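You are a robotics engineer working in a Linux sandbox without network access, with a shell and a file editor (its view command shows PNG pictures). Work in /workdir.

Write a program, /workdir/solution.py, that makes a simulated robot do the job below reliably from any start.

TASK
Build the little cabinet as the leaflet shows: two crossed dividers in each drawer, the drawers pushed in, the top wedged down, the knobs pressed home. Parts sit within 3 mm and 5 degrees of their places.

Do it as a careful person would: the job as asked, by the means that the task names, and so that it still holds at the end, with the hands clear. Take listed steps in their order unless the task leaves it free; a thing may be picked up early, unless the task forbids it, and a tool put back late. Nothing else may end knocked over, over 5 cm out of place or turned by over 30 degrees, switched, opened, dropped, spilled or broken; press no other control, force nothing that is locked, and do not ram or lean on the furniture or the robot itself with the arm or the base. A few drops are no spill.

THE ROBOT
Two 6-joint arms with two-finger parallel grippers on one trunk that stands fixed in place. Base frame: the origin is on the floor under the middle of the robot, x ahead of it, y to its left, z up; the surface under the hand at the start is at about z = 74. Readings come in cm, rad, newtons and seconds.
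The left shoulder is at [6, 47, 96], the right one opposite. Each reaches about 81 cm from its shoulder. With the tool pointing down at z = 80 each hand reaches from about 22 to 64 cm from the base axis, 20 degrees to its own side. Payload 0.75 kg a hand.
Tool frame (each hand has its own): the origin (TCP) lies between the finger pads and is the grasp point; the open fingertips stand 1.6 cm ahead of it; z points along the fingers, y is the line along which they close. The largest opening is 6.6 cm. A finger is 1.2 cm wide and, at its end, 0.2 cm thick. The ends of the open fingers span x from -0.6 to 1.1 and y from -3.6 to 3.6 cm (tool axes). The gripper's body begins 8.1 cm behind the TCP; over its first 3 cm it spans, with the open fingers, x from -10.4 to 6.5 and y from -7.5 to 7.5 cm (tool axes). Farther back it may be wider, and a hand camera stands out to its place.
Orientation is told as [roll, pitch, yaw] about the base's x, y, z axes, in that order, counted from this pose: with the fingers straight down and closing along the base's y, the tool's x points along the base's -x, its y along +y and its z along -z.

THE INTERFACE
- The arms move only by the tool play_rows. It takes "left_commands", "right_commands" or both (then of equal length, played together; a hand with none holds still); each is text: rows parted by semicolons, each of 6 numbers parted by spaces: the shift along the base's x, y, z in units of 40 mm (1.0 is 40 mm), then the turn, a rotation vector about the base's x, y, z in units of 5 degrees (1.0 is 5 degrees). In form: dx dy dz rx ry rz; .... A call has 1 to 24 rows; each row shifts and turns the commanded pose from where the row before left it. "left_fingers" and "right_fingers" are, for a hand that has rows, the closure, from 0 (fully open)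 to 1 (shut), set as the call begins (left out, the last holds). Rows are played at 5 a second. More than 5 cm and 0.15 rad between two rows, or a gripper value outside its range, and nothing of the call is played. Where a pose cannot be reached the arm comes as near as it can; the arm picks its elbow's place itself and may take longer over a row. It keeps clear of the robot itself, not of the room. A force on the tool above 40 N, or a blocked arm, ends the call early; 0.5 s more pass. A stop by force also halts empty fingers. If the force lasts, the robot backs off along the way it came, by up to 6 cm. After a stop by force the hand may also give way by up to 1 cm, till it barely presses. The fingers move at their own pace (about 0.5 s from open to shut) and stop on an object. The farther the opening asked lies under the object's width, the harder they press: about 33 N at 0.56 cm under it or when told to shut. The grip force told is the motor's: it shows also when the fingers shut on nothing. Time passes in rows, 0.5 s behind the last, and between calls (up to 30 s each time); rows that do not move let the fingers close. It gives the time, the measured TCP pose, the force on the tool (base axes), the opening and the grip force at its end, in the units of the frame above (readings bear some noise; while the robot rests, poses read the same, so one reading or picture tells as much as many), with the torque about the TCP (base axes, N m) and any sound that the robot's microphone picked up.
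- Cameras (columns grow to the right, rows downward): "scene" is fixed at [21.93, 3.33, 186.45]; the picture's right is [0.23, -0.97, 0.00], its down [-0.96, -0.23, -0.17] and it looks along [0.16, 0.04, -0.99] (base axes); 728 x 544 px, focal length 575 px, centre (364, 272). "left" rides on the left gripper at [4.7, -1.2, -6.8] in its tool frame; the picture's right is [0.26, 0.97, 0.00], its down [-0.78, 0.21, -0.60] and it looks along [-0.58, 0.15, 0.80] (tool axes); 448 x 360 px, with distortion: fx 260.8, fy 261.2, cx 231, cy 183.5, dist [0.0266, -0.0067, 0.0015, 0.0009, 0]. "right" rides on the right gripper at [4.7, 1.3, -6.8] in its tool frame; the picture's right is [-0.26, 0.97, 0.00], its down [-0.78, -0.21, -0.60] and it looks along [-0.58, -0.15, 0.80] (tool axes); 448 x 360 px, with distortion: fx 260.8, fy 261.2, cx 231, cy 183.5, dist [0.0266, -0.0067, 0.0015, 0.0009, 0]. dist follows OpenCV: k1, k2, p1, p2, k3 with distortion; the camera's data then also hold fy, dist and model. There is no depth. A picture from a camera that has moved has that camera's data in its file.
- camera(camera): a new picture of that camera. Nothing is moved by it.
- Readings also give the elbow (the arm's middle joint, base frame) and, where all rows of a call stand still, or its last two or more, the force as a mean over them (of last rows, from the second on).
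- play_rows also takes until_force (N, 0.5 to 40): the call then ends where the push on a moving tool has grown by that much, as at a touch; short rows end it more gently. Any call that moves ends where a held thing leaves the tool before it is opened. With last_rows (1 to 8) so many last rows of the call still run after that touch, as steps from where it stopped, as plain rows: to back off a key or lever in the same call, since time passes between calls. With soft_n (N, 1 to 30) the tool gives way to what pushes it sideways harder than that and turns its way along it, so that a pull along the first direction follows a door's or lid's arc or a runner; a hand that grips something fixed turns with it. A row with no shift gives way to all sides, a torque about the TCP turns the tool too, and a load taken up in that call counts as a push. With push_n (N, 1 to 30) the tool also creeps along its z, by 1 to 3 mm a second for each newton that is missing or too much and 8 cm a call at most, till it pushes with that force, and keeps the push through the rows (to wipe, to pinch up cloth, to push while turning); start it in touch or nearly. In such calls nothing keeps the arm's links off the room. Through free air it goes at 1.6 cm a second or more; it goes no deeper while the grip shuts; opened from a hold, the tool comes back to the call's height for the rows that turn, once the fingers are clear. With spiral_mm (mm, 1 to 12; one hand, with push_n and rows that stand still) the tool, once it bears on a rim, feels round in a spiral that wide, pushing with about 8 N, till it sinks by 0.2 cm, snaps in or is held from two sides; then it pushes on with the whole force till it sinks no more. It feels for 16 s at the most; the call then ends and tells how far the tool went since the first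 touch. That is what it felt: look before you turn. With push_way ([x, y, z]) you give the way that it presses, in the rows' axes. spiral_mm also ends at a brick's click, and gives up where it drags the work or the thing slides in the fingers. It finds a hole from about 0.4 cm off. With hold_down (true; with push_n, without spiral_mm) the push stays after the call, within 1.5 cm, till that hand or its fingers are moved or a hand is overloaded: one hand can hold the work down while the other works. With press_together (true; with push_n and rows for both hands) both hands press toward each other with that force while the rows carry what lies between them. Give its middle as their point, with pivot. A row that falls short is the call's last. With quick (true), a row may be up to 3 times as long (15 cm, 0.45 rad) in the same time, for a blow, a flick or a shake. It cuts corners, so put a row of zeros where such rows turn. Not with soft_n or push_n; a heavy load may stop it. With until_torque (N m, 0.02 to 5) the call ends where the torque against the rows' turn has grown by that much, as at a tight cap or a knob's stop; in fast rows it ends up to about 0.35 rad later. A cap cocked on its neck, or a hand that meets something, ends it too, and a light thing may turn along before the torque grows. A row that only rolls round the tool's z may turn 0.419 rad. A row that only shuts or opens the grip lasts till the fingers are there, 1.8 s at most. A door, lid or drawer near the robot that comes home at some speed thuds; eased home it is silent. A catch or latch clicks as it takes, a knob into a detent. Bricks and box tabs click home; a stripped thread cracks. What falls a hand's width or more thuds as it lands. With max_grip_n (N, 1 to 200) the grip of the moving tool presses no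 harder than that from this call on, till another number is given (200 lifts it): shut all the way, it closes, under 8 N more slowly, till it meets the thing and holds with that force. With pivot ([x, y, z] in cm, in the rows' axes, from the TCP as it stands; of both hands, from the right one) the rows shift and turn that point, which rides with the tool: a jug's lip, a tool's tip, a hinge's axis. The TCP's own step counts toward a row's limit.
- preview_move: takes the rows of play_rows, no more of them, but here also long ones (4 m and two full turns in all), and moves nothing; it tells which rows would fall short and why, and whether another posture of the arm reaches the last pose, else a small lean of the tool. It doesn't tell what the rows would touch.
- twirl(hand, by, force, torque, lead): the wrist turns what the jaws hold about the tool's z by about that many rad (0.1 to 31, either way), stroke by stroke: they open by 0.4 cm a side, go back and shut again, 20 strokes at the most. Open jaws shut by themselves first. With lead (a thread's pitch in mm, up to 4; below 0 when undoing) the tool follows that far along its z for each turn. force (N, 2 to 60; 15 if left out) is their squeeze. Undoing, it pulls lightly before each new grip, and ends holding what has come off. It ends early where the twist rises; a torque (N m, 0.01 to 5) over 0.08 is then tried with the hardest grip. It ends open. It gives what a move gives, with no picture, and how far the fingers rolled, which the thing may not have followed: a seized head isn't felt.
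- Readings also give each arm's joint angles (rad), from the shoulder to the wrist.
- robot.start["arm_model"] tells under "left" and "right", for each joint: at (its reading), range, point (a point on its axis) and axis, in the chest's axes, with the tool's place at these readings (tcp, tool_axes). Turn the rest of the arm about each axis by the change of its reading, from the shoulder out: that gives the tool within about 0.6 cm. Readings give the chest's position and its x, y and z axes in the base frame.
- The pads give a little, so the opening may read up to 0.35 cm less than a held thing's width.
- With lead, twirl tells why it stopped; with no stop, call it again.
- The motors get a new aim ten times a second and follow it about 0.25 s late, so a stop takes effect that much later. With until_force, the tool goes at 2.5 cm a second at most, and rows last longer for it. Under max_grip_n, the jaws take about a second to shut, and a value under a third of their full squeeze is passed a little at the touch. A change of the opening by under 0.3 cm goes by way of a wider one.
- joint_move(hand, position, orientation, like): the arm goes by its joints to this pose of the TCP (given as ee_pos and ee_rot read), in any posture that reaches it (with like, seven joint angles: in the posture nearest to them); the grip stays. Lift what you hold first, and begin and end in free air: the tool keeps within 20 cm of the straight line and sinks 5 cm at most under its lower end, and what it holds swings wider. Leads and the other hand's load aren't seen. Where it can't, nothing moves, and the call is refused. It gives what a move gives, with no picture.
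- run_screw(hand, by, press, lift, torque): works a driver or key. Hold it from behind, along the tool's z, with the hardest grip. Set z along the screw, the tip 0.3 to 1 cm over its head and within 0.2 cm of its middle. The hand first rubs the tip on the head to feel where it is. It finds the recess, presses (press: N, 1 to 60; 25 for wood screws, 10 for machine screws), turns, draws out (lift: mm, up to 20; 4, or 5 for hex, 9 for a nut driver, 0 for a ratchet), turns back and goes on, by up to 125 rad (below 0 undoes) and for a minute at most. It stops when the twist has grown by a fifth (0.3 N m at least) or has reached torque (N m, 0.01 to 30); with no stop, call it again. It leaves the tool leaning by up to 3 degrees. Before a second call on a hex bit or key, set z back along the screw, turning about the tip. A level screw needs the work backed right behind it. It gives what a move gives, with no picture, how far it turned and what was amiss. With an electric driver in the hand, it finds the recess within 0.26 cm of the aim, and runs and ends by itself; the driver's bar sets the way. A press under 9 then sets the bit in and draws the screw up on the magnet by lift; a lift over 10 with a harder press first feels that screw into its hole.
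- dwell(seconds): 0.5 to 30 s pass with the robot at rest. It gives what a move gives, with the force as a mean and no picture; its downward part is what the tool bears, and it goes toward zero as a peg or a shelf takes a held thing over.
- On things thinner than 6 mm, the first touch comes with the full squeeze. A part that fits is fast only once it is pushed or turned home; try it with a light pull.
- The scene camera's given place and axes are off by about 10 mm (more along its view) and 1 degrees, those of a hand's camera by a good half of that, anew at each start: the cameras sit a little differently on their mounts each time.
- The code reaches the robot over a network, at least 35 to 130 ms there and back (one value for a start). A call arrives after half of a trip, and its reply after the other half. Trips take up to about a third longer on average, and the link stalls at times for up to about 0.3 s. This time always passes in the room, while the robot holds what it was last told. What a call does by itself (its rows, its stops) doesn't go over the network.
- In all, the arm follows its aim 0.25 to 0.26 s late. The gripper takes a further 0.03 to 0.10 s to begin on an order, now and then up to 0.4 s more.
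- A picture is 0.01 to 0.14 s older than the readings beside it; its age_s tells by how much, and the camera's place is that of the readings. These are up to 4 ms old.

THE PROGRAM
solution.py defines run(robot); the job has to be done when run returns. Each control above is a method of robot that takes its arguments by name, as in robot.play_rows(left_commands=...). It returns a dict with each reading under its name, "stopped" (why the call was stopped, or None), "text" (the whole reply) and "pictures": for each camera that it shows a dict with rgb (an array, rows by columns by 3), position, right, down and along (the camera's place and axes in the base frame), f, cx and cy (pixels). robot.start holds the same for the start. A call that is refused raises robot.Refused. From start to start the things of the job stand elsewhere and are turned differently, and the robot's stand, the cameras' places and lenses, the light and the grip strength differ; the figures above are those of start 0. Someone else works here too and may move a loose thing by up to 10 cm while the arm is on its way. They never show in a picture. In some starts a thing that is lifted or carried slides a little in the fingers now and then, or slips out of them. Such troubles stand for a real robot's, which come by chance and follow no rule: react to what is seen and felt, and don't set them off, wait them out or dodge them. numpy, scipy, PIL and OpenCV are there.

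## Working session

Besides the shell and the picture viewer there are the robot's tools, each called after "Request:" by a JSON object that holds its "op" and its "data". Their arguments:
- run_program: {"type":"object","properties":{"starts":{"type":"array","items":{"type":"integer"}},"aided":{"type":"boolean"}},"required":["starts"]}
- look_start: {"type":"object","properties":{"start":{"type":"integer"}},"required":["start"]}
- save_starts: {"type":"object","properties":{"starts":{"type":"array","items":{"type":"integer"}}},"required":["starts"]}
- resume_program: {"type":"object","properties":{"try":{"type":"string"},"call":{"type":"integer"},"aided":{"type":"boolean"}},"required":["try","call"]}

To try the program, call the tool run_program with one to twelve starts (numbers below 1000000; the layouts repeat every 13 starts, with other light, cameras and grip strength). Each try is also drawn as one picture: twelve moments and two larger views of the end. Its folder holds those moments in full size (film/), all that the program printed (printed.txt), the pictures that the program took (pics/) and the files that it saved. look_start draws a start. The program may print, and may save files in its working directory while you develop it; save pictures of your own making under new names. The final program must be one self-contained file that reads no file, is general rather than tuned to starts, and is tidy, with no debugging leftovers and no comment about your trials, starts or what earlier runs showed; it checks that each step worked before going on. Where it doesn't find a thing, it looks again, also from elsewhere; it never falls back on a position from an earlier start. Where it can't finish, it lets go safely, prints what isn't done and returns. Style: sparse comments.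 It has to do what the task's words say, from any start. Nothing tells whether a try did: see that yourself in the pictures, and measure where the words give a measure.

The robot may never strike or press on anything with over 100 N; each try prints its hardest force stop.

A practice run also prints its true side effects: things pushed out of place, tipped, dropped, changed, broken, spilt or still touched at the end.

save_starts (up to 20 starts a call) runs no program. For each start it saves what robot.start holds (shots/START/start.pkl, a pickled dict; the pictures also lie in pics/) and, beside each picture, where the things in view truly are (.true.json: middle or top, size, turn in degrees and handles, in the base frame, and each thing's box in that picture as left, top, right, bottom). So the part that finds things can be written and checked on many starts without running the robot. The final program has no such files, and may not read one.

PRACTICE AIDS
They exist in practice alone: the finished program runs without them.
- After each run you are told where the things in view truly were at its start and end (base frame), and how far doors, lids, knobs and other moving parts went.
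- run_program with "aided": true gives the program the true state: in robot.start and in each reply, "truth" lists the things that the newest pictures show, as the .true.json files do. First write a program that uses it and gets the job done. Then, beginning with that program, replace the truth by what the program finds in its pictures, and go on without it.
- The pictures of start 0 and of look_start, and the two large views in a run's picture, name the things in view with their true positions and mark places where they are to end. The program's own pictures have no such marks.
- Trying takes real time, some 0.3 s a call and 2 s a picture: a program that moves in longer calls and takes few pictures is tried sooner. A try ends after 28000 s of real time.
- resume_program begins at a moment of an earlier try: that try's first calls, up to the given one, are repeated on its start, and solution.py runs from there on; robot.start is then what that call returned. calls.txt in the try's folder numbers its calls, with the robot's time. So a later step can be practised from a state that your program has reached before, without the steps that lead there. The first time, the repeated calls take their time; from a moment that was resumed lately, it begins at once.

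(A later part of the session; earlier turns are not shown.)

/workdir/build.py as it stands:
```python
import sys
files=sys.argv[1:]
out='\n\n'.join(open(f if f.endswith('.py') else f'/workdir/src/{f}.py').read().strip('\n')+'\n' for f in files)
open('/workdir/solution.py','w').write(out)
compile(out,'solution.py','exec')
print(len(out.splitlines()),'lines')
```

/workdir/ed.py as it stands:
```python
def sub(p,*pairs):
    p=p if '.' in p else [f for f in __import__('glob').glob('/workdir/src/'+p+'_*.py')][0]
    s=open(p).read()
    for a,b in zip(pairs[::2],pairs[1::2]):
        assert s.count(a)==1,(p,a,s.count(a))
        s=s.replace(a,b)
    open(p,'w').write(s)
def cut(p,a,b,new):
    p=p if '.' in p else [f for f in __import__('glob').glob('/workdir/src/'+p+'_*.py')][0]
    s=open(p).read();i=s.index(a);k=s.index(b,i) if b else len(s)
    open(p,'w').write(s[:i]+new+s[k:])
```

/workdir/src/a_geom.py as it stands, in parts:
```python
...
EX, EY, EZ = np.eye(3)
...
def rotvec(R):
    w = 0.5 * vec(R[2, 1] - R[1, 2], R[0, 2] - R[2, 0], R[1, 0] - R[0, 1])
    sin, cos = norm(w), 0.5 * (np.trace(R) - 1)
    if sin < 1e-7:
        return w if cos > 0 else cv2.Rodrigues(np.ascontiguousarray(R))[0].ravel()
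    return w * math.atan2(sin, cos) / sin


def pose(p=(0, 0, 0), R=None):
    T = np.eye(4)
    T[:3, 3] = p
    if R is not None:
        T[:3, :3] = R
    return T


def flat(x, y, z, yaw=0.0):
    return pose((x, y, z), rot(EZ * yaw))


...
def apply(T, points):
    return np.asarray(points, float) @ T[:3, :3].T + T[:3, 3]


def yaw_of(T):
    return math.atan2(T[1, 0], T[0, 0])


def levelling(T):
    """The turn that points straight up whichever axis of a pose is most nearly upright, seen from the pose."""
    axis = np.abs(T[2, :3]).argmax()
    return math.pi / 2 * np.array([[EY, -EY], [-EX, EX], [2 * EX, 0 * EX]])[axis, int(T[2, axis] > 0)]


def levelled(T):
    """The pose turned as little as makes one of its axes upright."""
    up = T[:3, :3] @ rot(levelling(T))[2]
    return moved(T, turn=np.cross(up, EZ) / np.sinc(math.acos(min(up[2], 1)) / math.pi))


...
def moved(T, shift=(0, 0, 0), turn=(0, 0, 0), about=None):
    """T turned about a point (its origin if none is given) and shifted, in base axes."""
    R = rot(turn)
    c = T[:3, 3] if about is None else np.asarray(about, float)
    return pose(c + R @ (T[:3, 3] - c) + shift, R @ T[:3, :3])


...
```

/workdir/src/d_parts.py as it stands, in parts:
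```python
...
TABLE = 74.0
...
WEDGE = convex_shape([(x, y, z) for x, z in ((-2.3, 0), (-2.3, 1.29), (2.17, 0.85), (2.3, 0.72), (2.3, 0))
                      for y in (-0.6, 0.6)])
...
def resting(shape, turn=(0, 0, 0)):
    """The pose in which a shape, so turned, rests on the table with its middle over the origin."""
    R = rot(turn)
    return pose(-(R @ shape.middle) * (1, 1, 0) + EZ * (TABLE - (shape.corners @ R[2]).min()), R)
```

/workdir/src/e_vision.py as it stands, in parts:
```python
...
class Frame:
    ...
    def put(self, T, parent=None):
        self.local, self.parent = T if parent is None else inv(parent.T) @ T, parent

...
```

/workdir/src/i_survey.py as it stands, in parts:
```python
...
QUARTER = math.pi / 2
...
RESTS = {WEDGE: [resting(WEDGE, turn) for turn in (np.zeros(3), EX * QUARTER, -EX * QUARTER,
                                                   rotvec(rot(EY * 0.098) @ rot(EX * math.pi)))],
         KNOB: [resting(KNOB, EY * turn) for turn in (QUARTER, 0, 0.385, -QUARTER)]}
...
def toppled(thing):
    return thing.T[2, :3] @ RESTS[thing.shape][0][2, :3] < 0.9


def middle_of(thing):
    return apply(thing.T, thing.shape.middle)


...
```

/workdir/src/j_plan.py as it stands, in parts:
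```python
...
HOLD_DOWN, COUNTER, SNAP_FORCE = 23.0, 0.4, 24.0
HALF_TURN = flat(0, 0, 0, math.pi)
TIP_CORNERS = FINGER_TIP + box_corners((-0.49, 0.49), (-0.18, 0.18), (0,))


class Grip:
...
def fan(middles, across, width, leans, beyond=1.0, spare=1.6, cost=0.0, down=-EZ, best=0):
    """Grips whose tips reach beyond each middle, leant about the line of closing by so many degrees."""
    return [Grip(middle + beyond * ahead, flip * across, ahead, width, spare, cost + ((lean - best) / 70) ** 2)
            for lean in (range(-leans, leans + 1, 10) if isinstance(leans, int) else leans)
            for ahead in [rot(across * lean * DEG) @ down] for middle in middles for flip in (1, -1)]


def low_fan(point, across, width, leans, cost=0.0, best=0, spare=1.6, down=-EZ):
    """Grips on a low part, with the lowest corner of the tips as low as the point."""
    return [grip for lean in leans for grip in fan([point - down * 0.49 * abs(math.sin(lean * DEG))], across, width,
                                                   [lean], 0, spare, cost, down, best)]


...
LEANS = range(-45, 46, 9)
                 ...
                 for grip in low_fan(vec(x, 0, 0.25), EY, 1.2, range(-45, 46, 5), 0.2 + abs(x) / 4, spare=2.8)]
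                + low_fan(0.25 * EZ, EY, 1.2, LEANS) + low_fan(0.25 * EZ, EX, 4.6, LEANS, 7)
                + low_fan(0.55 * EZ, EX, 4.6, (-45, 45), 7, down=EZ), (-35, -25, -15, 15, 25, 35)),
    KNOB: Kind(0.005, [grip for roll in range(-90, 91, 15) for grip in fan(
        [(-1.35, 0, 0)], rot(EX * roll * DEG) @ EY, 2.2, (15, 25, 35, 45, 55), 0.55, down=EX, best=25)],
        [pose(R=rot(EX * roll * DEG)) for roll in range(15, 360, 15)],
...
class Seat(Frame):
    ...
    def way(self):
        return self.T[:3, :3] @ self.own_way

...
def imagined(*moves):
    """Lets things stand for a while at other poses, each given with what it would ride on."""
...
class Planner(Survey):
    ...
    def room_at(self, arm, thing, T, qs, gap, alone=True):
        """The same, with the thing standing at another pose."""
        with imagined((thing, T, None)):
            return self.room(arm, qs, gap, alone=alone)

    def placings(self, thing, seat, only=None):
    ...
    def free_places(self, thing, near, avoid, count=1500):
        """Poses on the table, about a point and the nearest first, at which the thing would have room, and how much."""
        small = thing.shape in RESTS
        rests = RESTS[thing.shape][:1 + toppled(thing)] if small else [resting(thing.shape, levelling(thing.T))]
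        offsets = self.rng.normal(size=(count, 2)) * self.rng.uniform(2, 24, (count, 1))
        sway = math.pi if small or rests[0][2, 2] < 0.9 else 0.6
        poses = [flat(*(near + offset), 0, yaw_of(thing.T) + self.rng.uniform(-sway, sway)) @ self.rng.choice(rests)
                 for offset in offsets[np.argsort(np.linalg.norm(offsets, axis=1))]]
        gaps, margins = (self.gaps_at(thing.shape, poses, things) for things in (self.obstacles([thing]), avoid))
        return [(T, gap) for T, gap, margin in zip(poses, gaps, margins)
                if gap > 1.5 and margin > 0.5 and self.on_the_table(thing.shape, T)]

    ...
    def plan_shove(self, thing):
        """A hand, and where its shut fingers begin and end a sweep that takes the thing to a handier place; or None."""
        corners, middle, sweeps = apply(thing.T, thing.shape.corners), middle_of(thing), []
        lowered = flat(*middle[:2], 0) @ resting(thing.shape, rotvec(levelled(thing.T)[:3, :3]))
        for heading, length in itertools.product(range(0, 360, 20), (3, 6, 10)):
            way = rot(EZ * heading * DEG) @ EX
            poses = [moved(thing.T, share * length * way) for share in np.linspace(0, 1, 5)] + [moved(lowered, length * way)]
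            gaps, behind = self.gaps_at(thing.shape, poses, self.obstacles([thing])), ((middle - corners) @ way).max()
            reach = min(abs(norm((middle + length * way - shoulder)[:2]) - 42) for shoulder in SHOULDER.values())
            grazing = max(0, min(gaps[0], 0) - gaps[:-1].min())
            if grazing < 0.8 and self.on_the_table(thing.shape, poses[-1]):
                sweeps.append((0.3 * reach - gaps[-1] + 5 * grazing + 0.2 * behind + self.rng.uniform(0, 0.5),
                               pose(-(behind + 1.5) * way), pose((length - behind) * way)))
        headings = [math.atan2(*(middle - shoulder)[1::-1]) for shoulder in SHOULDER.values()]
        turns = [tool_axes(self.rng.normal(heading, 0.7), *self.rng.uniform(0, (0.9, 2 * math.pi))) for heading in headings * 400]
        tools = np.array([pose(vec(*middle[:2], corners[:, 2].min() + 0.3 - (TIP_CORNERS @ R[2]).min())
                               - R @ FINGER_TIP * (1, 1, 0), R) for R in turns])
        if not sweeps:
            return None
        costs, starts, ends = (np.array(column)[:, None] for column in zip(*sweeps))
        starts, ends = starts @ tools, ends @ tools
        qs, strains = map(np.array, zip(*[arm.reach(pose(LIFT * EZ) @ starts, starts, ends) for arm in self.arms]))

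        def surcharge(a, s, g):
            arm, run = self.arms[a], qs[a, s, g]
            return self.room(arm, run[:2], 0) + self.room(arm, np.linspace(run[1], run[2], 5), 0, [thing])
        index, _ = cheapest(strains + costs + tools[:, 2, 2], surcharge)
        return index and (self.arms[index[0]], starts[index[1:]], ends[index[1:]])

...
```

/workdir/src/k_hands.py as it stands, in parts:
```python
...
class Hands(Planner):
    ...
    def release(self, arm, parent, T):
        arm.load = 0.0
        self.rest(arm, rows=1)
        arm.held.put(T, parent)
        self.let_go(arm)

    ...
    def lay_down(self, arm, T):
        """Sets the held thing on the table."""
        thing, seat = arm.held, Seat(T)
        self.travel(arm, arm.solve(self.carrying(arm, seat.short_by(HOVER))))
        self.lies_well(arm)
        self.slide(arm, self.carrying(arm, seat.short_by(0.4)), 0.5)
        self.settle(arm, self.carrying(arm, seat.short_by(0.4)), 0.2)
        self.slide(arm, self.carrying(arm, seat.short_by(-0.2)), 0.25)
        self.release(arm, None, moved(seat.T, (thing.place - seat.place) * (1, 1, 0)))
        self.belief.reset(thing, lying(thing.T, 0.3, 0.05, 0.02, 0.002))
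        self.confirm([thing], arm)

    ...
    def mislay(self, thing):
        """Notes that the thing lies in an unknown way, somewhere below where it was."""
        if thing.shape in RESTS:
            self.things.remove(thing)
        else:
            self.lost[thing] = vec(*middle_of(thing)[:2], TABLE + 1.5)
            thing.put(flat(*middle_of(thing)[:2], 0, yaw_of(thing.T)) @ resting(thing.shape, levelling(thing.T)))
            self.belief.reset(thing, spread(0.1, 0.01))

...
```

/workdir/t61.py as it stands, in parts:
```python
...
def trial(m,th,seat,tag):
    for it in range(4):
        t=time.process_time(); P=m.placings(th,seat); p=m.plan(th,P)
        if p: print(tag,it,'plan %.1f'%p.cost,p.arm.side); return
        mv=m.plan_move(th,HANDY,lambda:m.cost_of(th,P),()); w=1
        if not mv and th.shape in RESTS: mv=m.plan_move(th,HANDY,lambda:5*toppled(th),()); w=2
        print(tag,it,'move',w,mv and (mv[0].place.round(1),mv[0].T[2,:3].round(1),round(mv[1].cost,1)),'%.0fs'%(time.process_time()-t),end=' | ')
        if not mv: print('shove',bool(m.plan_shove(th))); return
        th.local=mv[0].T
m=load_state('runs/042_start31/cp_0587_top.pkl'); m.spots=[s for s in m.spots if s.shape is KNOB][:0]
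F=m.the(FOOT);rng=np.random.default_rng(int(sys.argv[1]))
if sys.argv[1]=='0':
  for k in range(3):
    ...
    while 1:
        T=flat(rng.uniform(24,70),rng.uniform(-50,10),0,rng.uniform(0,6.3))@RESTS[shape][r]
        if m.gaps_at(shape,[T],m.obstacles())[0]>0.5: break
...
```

```bash
cd /workdir; python - <<'E'
from ed import *
sub('j','''                + low_fan(0.25 * EZ, EY, 1.2, LEANS) + low_fan(0.25 * EZ, EX, 4.6, LEANS, 7)
                + low_fan(0.55 * EZ, EX, 4.6, (-45, 45), 7, down=EZ), (-35, -25, -15, 15, 25, 35)),''',
'''                + low_fan(0.25 * EZ, EY, 1.2, LEANS)
                + [grip for lean in range(-180, 180, 12)
                   for grip in fan([(0.3 if abs(lean) > 100 else 0.5) * EZ], EX, 4.6, [lean], 0, cost=7, best=lean)],
                (-35, -25, -15, 15, 25, 35)),''',
'''        rests = RESTS[thing.shape][:1 + toppled(thing)] if small else [resting(thing.shape, levelling(thing.T))]
''','''        rests = RESTS[thing.shape][:1 + toppled(thing)] if small else [resting(thing.shape, levelling(thing.T))]
        if thing.shape is WEDGE and toppled(thing):
            rests = ON_EDGE
''','''HALF_TURN = flat(0, 0, 0, math.pi)
''','''HALF_TURN = flat(0, 0, 0, math.pi)
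# A hand cannot roll a wedge by a quarter turn so near the table; it sets it on an edge, and it falls the rest of the way.
ON_EDGE = [resting(WEDGE, EX * sign * (turn + 0.45)) for turn in (0, QUARTER) for sign in (1, -1)]
''','''        lowered = flat(*middle[:2], 0) @ resting(thing.shape, rotvec(levelled(thing.T)[:3, :3]))
''','''        lowered = laid_flat(thing.shape, thing.T)
''','''                with imagined((thing, T, None)):
                    cost = onward()
''','''                with imagined((thing, laid_flat(WEDGE, T) if thing.shape is WEDGE else T, None)):
                    cost = onward()
''')
sub('d','''    return pose(-(R @ shape.middle) * (1, 1, 0) + EZ * (TABLE - (shape.corners @ R[2]).min()), R)
''','''    return pose(-(R @ shape.middle) * (1, 1, 0) + EZ * (TABLE - (shape.corners @ R[2]).min()), R)


def laid_flat(shape, T):
    """The nearest pose at which a shape lies on the table with one of its axes upright."""
    return flat(*apply(T, shape.middle)[:2], 0) @ resting(shape, rotvec(levelled(T)[:3, :3]))
''')
sub('k','''        self.release(arm, None, moved(seat.T, (thing.place - seat.place) * (1, 1, 0)))
''','''        T = moved(T, (thing.place - seat.place) * (1, 1, 0))
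        self.release(arm, None, laid_flat(WEDGE, T) if thing.shape is WEDGE else T)
''','''            thing.put(flat(*middle_of(thing)[:2], 0, yaw_of(thing.T)) @ resting(thing.shape, levelling(thing.T)))
''','''            thing.put(laid_flat(thing.shape, thing.T))
''')
E
sed -i 's/th.local=mv\[0\].T/th.local=laid_flat(WEDGE,mv[0].T) if th.shape is WEDGE else mv[0].T/; s/range(3):\n    th=part(WEDGE,flat(63/range(0):/' t61.py; sed -i "s/if sys.argv\[1\]=='0':/if 0:/; s/rng.uniform(24,70),rng.uniform(-50,10)/rng.uniform(24,60),rng.uniform(-50,10)/" t61.py; export OMP_NUM_THREADS=1 OPENBLAS_NUM_THREADS=1; (timeout 200 python -u t61.py 2 > o0.txt &); timeout 200 python -u t61.py 3 | sed 's/array//g'; sleep 5; cat o0.txt | sed 's/array//g'
```

```text
wedge3 [ 27. -36.] -71 0 move 2 None 13s | shove True
wedge3 [ 45. -44.] 156 0 move 2 None 13s | shove True
wedge3 [ 41. -40.] -95 0 move 2 None 11s | shove True
wedge1 [ 28. -27.] -173 0 move 1 (([29.4, -0.4, 74.3]), ([0. , 0.4, 0.9]), 8.4) 2s | wedge1 [ 28. -27.] -173 1 plan 2.2 left
wedge1 [ 40. -15.] -94 0 move 1 (([ 34.8, -19. ,  74.3]), ([0. , 0.4, 0.9]), 8.2) 9s | wedge1 [ 40. -15.] -94 1 plan 3.2 left
wedge1 [ 59. -33.] -126 0 move 1 (([ 30.1, -22.6,  74.3]), ([0. , 0.4, 0.9]), 8.2) 5s | wedge1 [ 59. -33.] -126 1 plan 3.7 left
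knob1 [ 50. -32.] 1 0 plan 3.1 right
knob1 [ 59. -32.] 113 0 move 1 (([31.2,  0.3, 75.1]), ([0., 0., 1.]), 1.5) 8s | knob1 [ 59. -32.] 113 1 plan 1.9 left
knob1 [ 52. -49.] -105 0 plan 4.0 right
knob2 [ 37. -45.] -122 0 plan 2.2 right
knob2 [ 57. -38.] -133 0 plan 3.5 right
knob2 [35. -6.] -99 0 move 1 (([35.3, -4.9, 75.1]), ([0., 0., 1.]), 1.5) 13s | knob2 [35. -6.] -99 1 plan 2.4 left
knob3 [32. -0.] -123 0 move 2 None 0s | shove True
knob3 [ 55. -26.] 173 0 move 2 None 0s | shove True
knob3 [29. -8.] 105 0 move 2 None 0s | shove True
wedge3 [ 27. -14.] -97 0 move 2 None 20s | shove True
wedge3 [ 31. -47.] 99 0 move 2 None 14s | shove True
wedge3 [ 40. -10.] 153 0 move 2 None 14s | shove True
wedge1 [ 38. -39.] 125 0 move 1 (([28.3, -3.8, 74.3]), ([0. , 0.4, 0.9]), 8.5) 2s | wedge1 [ 38. -39.] 125 1 plan 2.3 left
wedge1 [ 49. -43.] 38 0 move 1 (([31.6, -1.2, 74.3]), ([0. , 0.4, 0.9]), 8.1) 1s | wedge1 [ 49. -43.] 38 1 plan 3.5 left
wedge1 [32.  3.] -115 0 move 1 (([29.5,  0.7, 74.3]), ([0. , 0.4, 0.9]), 8.6) 9s | wedge1 [32.  3.] -115 1 plan 2.2 left
knob1 [ 36. -18.] 78 0 plan 2.9 right
knob1 [ 27. -48.] -107 0 plan 3.5 right
knob1 [ 52. -25.] 71 0 plan 3.9 right
knob2 [ 30. -39.] -142 0 plan 2.2 right
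knob2 [ 28. -49.] -59 0 plan 3.3 right
knob2 [ 27. -23.] 176 0 plan 3.4 right
knob3 [35.  6.] -77 0 move 2 None 0s | shove True
knob3 [ 24. -32.] 4 0 move 2 None 0s | shove True
knob3 [ 54. -43.] 21 0 move 2 None 0s | shove True
```

```bash
cd /workdir && ls && wc -l src/*.py && cat mk.sh && cat cfg.json && ls runs | tail -20
```

```text
build.py
cfg.json
dev.py
dims.py
e.py
e1.py
e2.py
e3.py
e4.py
e5.py
e6.py
e7.py
ed.py
knobviews.pkl
mall.sh
mk.sh
mock.py
o0.txt
o1.txt
old
pics
pv.py
runs
sheet.py
shots
show.py
solution.py
spots.pkl
src
src_bak_0040
src_bak_0310
src_bak_0445
src_bak_0640
src_bak_0830
src_bak_2320
start0
t10.py
t11.py
t12.py
t13.py
t14.py
t15.py
t16.py
t17.py
t18.py
t19.py
t20.py
t21.py
t22.py
t23.py
t24.py
t30.py
t31.py
t32.py
t33.py
t34.py
t35.py
t36.py
t37.py
t38.py
t39.py
t40.py
t41.py
t42.py
t43.py
t44.py
t45.py
t46.py
t47.py
t48.py
t48b.py
t49.py
t5.py
t50.py
t51.py
t52.py
t53.py
t54.py
t55.py
t56.py
t57.py
t58.py
t59.py
t6.py
t60.py
t61.py
t62.py
t7.py
t8.py
t9.py
v
x1.py
x2.py
x3.py
x4.py
x5.py
x_dev.py
   124 src/a_geom.py
    45 src/b_kin.py
   143 src/c_shape.py
    98 src/d_parts.py
   302 src/e_vision.py
   286 src/f_find.py
   168 src/g_arm.py
   298 src/h_bench.py
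   271 src/i_survey.py
   324 src/j_plan.py
   462 src/k_hands.py
   107 src/l_press.py
   222 src/m_job.py
    28 src/n_run.py
  2878 total
#!/bin/bash
cd /workdir; python3 build.py $(cd src; ls *.py | sed 's/.py//') "$@"
{"go_on":true}
037_start21
037_start34
037_start8
038_start8
039_start2
039_start3
040_start2
040_start3
040_start4
040_start7
041_start28
041_start29
042_start30
042_start31
042_start33
042_start35
042_start36
042_start37
042_start41
042_start47
```

```bash
cd /workdir && cat src/j_plan.py
```

```text
STAND_OFF, LIFT, HOVER, RACK_DEPTH, SLOT_DEPTH = 5.0, 2.6, 2.5, 1.5, 1.0
AWKWARD, HANDY = 4.0, vec(35, 0)
HOLD_DOWN, COUNTER, SNAP_FORCE = 23.0, 0.4, 24.0
HALF_TURN = flat(0, 0, 0, math.pi)
# A hand cannot roll a wedge by a quarter turn so near the table; it sets it on an edge, and it falls the rest of the way.
ON_EDGE = [resting(WEDGE, EX * sign * (turn + 0.45)) for turn in (0, QUARTER) for sign in (1, -1)]
TIP_CORNERS = FINGER_TIP + box_corners((-0.49, 0.49), (-0.18, 0.18), (0,))


class Grip:
    """A way to hold a part: the tool's pose in the part's axes, the width held, and what speaks against it."""

    def __init__(self, tip, across, ahead, width, spare, cost):
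        R = np.column_stack([np.cross(across, ahead), across, ahead])
        self.T, self.width, self.cost = pose(tip - R @ FINGER_TIP, R), width, cost
        self.opening, self.parting = min(width + spare, OPEN), width + min(spare, 1.0)


def fan(middles, across, width, leans, beyond=1.0, spare=1.6, cost=0.0, down=-EZ, best=0):
    """Grips whose tips reach beyond each middle, leant about the line of closing by so many degrees."""
    return [Grip(middle + beyond * ahead, flip * across, ahead, width, spare, cost + ((lean - best) / 70) ** 2)
            for lean in (range(-leans, leans + 1, 10) if isinstance(leans, int) else leans)
            for ahead in [rot(across * lean * DEG) @ down] for middle in middles for flip in (1, -1)]


def low_fan(point, across, width, leans, cost=0.0, best=0, spare=1.6, down=-EZ):
    """Grips on a low part, with the lowest corner of the tips as low as the point."""
    return [grip for lean in leans for grip in fan([point - down * 0.49 * abs(math.sin(lean * DEG))], across, width,
                                                   [lean], 0, spare, cost, down, best)]


def divider_grips(y, half):
    """Across its thickness from above and, for when it has fallen, from other sides and across its height."""
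    return (fan([(0, -y, 2.4), (0, y, 2.4)], EX, 0.6, 50) + fan([(0, -y, 0.6), (0, y, 0.6)], EX, 0.6, 50, cost=1, down=EZ)
            + [grip for end in (-1, 1) for grip in fan([(0, end * (half - 0.5), 1.5)], EX, 0.6, 40, cost=1, down=-end * EY)
               + low_fan(vec(-0.14, end * y, 1.5), EZ, 3.0, range(-55, 56, 11), 1, spare=1.2, down=-EX)])


def pushes(point, way):
    """Poses of the shut fingers whose foremost edge bears on a point along the way."""
    basis = rot(np.cross(-EZ, way) * QUARTER) if abs(way[2]) < 0.5 else np.eye(3)
    for heading, lean, roll in itertools.product(range(0, 360, 30), (15, 30, 45, 60), range(0, 360, 45)):
        R = basis @ tool_axes(heading * DEG, lean * DEG, roll * DEG)
        corners = TIP_CORNERS @ R.T
        foremost = corners[corners @ way > (corners @ way).max() - 0.03].mean(0)
        if R[2, 2] < -0.49:
            yield Grip(point - foremost + R @ FINGER_TIP, R[:, 1], R[:, 2], 0, 0, (lean / 50) ** 2)


class Kind:
    """How parts of one shape are handled: their mass, their grips, the turns that leave them alike, grips that serve
    only to move them about the table, and angles by which the closing fingers can turn them into line."""

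    def __init__(self, mass, grips, likes=(HALF_TURN,), table_grips=(), skews=()):
        self.mass, self.grips, self.table_grips = mass, grips, list(table_grips)
        self.likes = np.array([np.eye(4), *likes, *[flat(0, 0, 0, skew * DEG) for skew in skews]])
        self.like_costs = vec(0, *[0] * len(likes), *[3 + abs(skew) / 10 for skew in skews])


SIDE_GRIPS = (fan([(0, 0, 14.9)], EX, 4.0, 70) + fan([(0, 0, 12.9)], EY, 1.2, 70, cost=3)
              + fan([(0, 0, 13.9)], EX, 4.0, (-90, -70, -60, -50, 50, 60, 70, 90), 0, cost=4))
LEANS = range(-45, 46, 9)
KINDS = {
    FOOT: Kind(0.31, fan([(0, y, -0.5) for y in (-8.83, 8.83)], EY, 1.93, 40, 0.8, 0.65)),
    SIDES[1]: Kind(0.11, SIDE_GRIPS, ()),
    SIDES[-1]: Kind(0.11, SIDE_GRIPS, ()),
    BACK: Kind(0.065, [grip for y in (0, -1.5, 1.5, -3, 3) for grip in fan([(0, y, 12.1)], EX, 0.6, 70, cost=0.1 * y * y)],
               [moved(np.eye(4), turn=math.pi * axis, about=BACK.middle) for axis in (EX, EY, EZ)]),
    TOP: Kind(0.19, fan([(0, 0, 3.3)], EX, 1.6, 50, 1.2)),
    DRAWER: Kind(0.17, fan([(-4.05, y, 2.6) for y in (-1.9, 1.9)], EX, 1.6, 50), (),
                 fan([(4.4, y, 2.6) for y in (-1.9, 1.9)], EX, 0.9, 30, cost=0.5)),
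    LONG_DIVIDER: Kind(0.012, divider_grips(1.5, LONG_DIVIDER.high[1])),
    SHORT_DIVIDER: Kind(0.008, divider_grips(1.8, SHORT_DIVIDER.high[1])),
    WEDGE: Kind(0.005, low_fan(vec(-1.5, 0, 0.25), EY, 1.2, LEANS[:6], best=-25)
                + low_fan(vec(-1.5, 0, 0.25), EY, 1.2, LEANS[6:], 1), (),
                [grip for x in (0, -1.9, 1.7)
                 for grip in low_fan(vec(x, 0, 0.25), EY, 1.2, range(-45, 46, 5), 0.2 + abs(x) / 4, spare=2.8)]
                + low_fan(0.25 * EZ, EY, 1.2, LEANS)
                + [grip for lean in range(-180, 180, 12)
                   for grip in fan([(0.3 if abs(lean) > 100 else 0.5) * EZ], EX, 4.6, [lean], 0, cost=7, best=lean)],
                (-35, -25, -15, 15, 25, 35)),
    KNOB: Kind(0.005, [grip for roll in range(-90, 91, 15) for grip in fan(
        [(-1.35, 0, 0)], rot(EX * roll * DEG) @ EY, 2.2, (15, 25, 35, 45, 55), 0.55, down=EX, best=25)],
        [pose(R=rot(EX * roll * DEG)) for roll in range(15, 360, 15)],
        fan([(-1.35, 0, 0)], EY, 2.2, range(65, 136, 14), 0.5, down=EX, best=90)),
}


class Seat(Frame):
    """Where a part belongs. In its own axes: its leading points, its way in, and the offset at which it enters best."""

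    def __init__(self, local, parent=None, depth=0.0, leads=((0, 0, 0),), way=-EZ, entry=(0, 0, 0), shorts=(0.0,),
                 wobble=0.012, tight=False):
        super().__init__(local, parent)
        self.wobble, self.drifts = wobble, []
        self.depth, self.shorts, self.own_way, self.entry, self.tight = depth, shorts, way, vec(*entry), tight
        self.leads = np.array(leads, float)
        self.lead = self.leads.mean(0)

    @property
    def way(self):
        return self.T[:3, :3] @ self.own_way

    def has(self, thing):
        """Whether the thing has been let go in this seat, though it may not be home."""
        return thing.parent is self.parent and thing.seat is not None and norm(thing.seat.place - self.place) < 0.1

    def shortfall(self, thing):
        return (self.place - thing.place) @ self.way

    def short_by(self, distance, beside=0):
        return self.T @ pose(beside - distance * self.own_way)


class Plan:
    def __init__(self, cost, arm, grip, like=None, short=0.0):
        self.cost, self.arm, self.grip, self.like, self.short = cost, arm, grip, like, short
        self.interim = None


# By hand, grip and shortfall: a lower bound of the cost, and a function that tells the rest.
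Placings = collections.namedtuple("Placings", "grips shorts bounds surcharge")


def cheapest(bounds, surcharge, tries=2000):
    """The index of the least cost, and that cost, given lower bounds and a function that tells the rest."""
    best, least = None, math.inf
    for index in zip(*np.unravel_index(np.argsort(bounds, axis=None)[:tries], bounds.shape)):
        if bounds[index] >= least:
            break
        cost = bounds[index] + surcharge(*index)
        if cost < least:
            best, least = index, float(cost)
    return best, least


@contextlib.contextmanager
def imagined(*moves):
    """Lets things stand for a while at other poses, each given with what it would ride on."""
    before = [(thing, thing.local, thing.parent) for thing, _, _ in moves]
    for thing, T, parent in moves:
        thing.put(T, parent)
    try:
        yield
    finally:
        for thing, local, parent in before:
            thing.local, thing.parent = local, parent


class Planner(Survey):
    """Chooses the hand and the grip with which a part can be both taken and placed."""

    def room(self, arm, qs, gap, skip=(), alone=True):
        """The cost of how near the hand comes to things; infinite if it would touch."""
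        least = self.clearance(arm, qs, gap, skip=skip, alone=alone).min()
        return math.inf if least < 0.12 else 2 * math.exp(-least / 0.25)

    def room_at(self, arm, thing, T, qs, gap, alone=True):
        """The same, with the thing standing at another pose."""
        with imagined((thing, T, None)):
            return self.room(arm, qs, gap, alone=alone)

    def placings(self, thing, seat, only=None):
        """The ways to bring a thing to its seat: by either hand, or by one only while the other stays where it is."""
        kind = KINDS[thing.shape]
        grips = kind.grips + kind.table_grips * (seat.parent is None)
        tools = np.array([grip.T for grip in grips])[:, None]
        ends, hover = np.array([seat.short_by(short) for short in seat.shorts]) @ tools, seat.short_by(seat.depth + HOVER) @ tools
        qs, strains = zip(*[arm.reach(ends, backed(ends, 4), hover) for arm in self.arms])
        bounds = (np.array(strains) + [[grip.cost] for grip in grips] + 0.5 * np.array(seat.shorts)
                  + np.maximum(0, -ends[..., 2, 0]) + np.where(hover[..., 2, 2] > -0.15, math.inf, 0))
        bounds[[only not in (None, arm) for arm in self.arms]] = math.inf

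        @functools.cache
        def surcharge(a, g, s):
            arm, run = self.arms[a], qs[a][g, s]
            cost = self.room_at(arm, thing, seat.short_by(seat.shorts[s], seat.entry), run[:2], grips[g].parting, not only)
            if cost < math.inf:
                cost += self.room(arm, run[2:], grips[g].width, [thing])
            return cost + (0.15 * max(0, SNAP_FORCE - arm.strength(run[0], seat.way)) if seat.tight else 0)
        return Placings(grips, seat.shorts, bounds, surcharge)

    def plan(self, thing, placings, start=None):
        """The best of the placings for which the thing can also be taken from its start; None if there is none."""
        (grips, shorts, put_bounds, put_surcharge), kind = placings, KINDS[thing.shape]
        start = thing.T if start is None else start
        tools = start @ kind.likes @ np.array([grip.T for grip in grips])[:, None]
        qs, strains = map(np.array, zip(*[arm.reach(tools, backed(tools, STAND_OFF), pose(LIFT * EZ) @ tools)
                                          for arm in self.arms]))
        bounds = (strains + kind.like_costs + 0.03 * np.abs(qs[..., 0, 5])
                  + np.where(tools[..., 2, 2] > -0.15, math.inf, 0.3 * (1 + tools[..., 2, 2])))

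        @functools.cache
        def take_surcharge(a, g, k):
            return self.room_at(self.arms[a], thing, start, qs[a, g, k, :2], grips[g].opening)

        def surcharge(a, g, s, k):
            cost = put_surcharge(a, g, s)
            return cost + take_surcharge(a, g, k) if cost < math.inf else cost
        index, cost = cheapest(put_bounds[..., None] + bounds[:, :, None], surcharge)
        return index and Plan(cost, self.arms[index[0]], grips[index[1]], kind.likes[index[3]], shorts[index[2]])

    def plan_push(self, thing, seat, points, arms, force, crowding=None):
        """The hand and its pose for pushing the thing home at one of the points, with a force; None if there is none.
        If the other hand is to stay at work, `crowding` tells what a posture costs on that account."""
        grips, alone = [grip for point in points for grip in pushes(point, seat.own_way)], crowding is None
        tools = np.array([grip.T for grip in grips])
        qs, strains = map(np.array, zip(*[arm.reach(seat.short_by(0.5) @ tools, thing.T @ pose(-1.5 * seat.own_way) @ tools,
                                                    seat.short_by(-0.3) @ tools) for arm in arms]))

        def surcharge(a, g):
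            arm, run = arms[a], qs[a, g]
            cost = self.room(arm, run[1:2], 0, alone=alone)
            if cost < math.inf:
                cost += self.room_at(arm, thing, seat.T, run[:1], 0) + self.room(arm, run[2:], 0, [thing], alone)
                cost += 0 if alone else crowding(run[2])
            return cost + 0.01 * rows_between(arm.q, run[1]) + 0.3 * max(0, norm(force) - arm.strength(run[2], unit(force)))
        index, cost = cheapest(strains + [grip.cost for grip in grips], surcharge, 500)
        return index and Plan(cost, arms[index[0]], grips[index[1]])

    def gaps_at(self, shape, poses, things):
        """The least distance of a shape from the things, at each pose."""
        points = shape.skin(1.2)
        cloud = np.array([apply(T, points) for T in poses])
        return least_gap(cloud, np.zeros(len(points)), things, False)

    def on_the_table(self, shape, T):
        cells = np.round(cells_of(apply(T, shape.middle + 1.1 * (shape.corners - shape.middle)))).astype(int)
        return bool(np.all((cells >= 0) & (cells < self.table.shape)) and self.table[tuple(cells.T)].all())

    def free_places(self, thing, near, avoid, count=1500):
        """Poses on the table, about a point and the nearest first, at which the thing would have room, and how much."""
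        small = thing.shape in RESTS
        rests = RESTS[thing.shape][:1 + toppled(thing)] if small else [resting(thing.shape, levelling(thing.T))]
        if thing.shape is WEDGE and toppled(thing):
            rests = ON_EDGE
        offsets = self.rng.normal(size=(count, 2)) * self.rng.uniform(2, 24, (count, 1))
        sway = math.pi if small or rests[0][2, 2] < 0.9 else 0.6
        poses = [flat(*(near + offset), 0, yaw_of(thing.T) + self.rng.uniform(-sway, sway)) @ self.rng.choice(rests)
                 for offset in offsets[np.argsort(np.linalg.norm(offsets, axis=1))]]
        gaps, margins = (self.gaps_at(thing.shape, poses, things) for things in (self.obstacles([thing]), avoid))
        return [(T, gap) for T, gap, margin in zip(poses, gaps, margins)
                if gap > 1.5 and margin > 0.5 and self.on_the_table(thing.shape, T)]

    def cost_of(self, thing, placings):
        plan = self.plan(thing, placings)
        return plan.cost if plan else math.inf

    def plan_move(self, thing, near, onward, avoid):
        """A free place about a point and the plan that puts the thing there; `onward` tells the cost of going on from it."""
        grips = KINDS[thing.shape].grips + KINDS[thing.shape].table_grips
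        easiest = self.plan(thing, Placings(grips, (0.0,), np.tile([[grip.cost] for grip in grips], (2, 1, 1)), lambda *_: 0.0))
        found, places = [], self.free_places(thing, near, avoid) if easiest else []
        stride = 1 + len(places) // 150
        for k, (T, gap) in enumerate(place for first in range(4) for place in places[first:][::stride]):
            if len(found) == 5 or (found and k > 150):
                break
            plan = self.plan(thing, self.placings(thing, Seat(T)))
            if plan and plan.cost < easiest.cost + 2 + 0.04 * k:
                with imagined((thing, laid_flat(WEDGE, T) if thing.shape is WEDGE else T, None)):
                    cost = onward()
                if cost < math.inf:
                    found.append((cost + plan.cost - 0.6 * gap, Seat(T), plan))
        return min(found, key=lambda entry: entry[0])[1:] if found else None

    def plan_stopover(self, divider):
        """A seat in the rack for a fallen divider, upright or else on end, with its cost and its plan; None if there is none."""
        rack, half, found = self.the(DIVIDER_RACK), divider.shape.high[1], []
        taken = [thing.local[0, 3] for thing in self.things if thing.parent is rack and thing is not divider]
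        for slot, shape in SLOTS:
            if shape is divider.shape and all(abs(x - slot[0, 3]) > 1 for x in taken):
                upright = Seat(slot, rack, RACK_DEPTH, (half * EY, -half * EY))
                on_end = [Seat(slot @ turn @ pose((0, 1.5, half), rot(EX * QUARTER)), rack, SLOT_DEPTH,
                               [(0, -half, 0), (0, -half, 3)], -EY, wobble=0.07) for turn in (np.eye(4), HALF_TURN)]
                for seat in [upright] + on_end:
                    plan = self.plan(divider, self.placings(divider, seat))
                    if plan:
                        with imagined((divider, seat.T, rack)):
                            onward = 0 if seat is upright else 5 + self.cost_of(divider, self.placings(divider, upright))
                        if onward < math.inf:
                            found.append((plan.cost + onward, seat, plan))
        return min(found, key=lambda entry: entry[0]) if found else None

    def plan_shove(self, thing):
        """A hand, and where its shut fingers begin and end a sweep that takes the thing to a handier place; or None."""
        corners, middle, sweeps = apply(thing.T, thing.shape.corners), middle_of(thing), []
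        lowered = laid_flat(thing.shape, thing.T)
        for heading, length in itertools.product(range(0, 360, 20), (3, 6, 10)):
            way = rot(EZ * heading * DEG) @ EX
            poses = [moved(thing.T, share * length * way) for share in np.linspace(0, 1, 5)] + [moved(lowered, length * way)]
            gaps, behind = self.gaps_at(thing.shape, poses, self.obstacles([thing])), ((middle - corners) @ way).max()
            reach = min(abs(norm((middle + length * way - shoulder)[:2]) - 42) for shoulder in SHOULDER.values())
            grazing = max(0, min(gaps[0], 0) - gaps[:-1].min())
            if grazing < 0.8 and self.on_the_table(thing.shape, poses[-1]):
                sweeps.append((0.3 * reach - gaps[-1] + 5 * grazing + 0.2 * behind + self.rng.uniform(0, 0.5),
                               pose(-(behind + 1.5) * way), pose((length - behind) * way)))
        headings = [math.atan2(*(middle - shoulder)[1::-1]) for shoulder in SHOULDER.values()]
        turns = [tool_axes(self.rng.normal(heading, 0.7), *self.rng.uniform(0, (0.9, 2 * math.pi))) for heading in headings * 400]
        tools = np.array([pose(vec(*middle[:2], corners[:, 2].min() + 0.3 - (TIP_CORNERS @ R[2]).min())
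                               - R @ FINGER_TIP * (1, 1, 0), R) for R in turns])
        if not sweeps:
            return None
        costs, starts, ends = (np.array(column)[:, None] for column in zip(*sweeps))
        starts, ends = starts @ tools, ends @ tools
        qs, strains = map(np.array, zip(*[arm.reach(pose(LIFT * EZ) @ starts, starts, ends) for arm in self.arms]))

        def surcharge(a, s, g):
            arm, run = self.arms[a], qs[a, s, g]
            return self.room(arm, run[:2], 0) + self.room(arm, np.linspace(run[1], run[2], 5), 0, [thing])
        index, _ = cheapest(strains + costs + tools[:, 2, 2], surcharge)
        return index and (self.arms[index[0]], starts[index[1:]], ends[index[1:]])

    def plan_handover(self, thing, placings):
        """A pose in the air at which the thing can change hands, the giver's plan and the taker's."""
        found = []
        for x, y, yaw in itertools.product((28, 33), (-5, 0, 5), (-20, 0, 20)):
            T = flat(x, y, TABLE + 12, yaw * DEG)
            taking = self.gaps_at(thing.shape, [T], self.obstacles([thing]))[0] > 2.5 and self.plan(thing, placings, T)
            if taking:
                with taking.arm.imagined(taking.arm.joints(T @ taking.like @ taking.grip.T)):
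                    giving = self.plan(thing, self.placings(thing, Seat(T), self.other(taking.arm)))
                if giving:
                    found.append((giving.cost + taking.cost, T, giving, taking))
        return min(found, key=lambda entry: entry[0])[1:] if found else None
```

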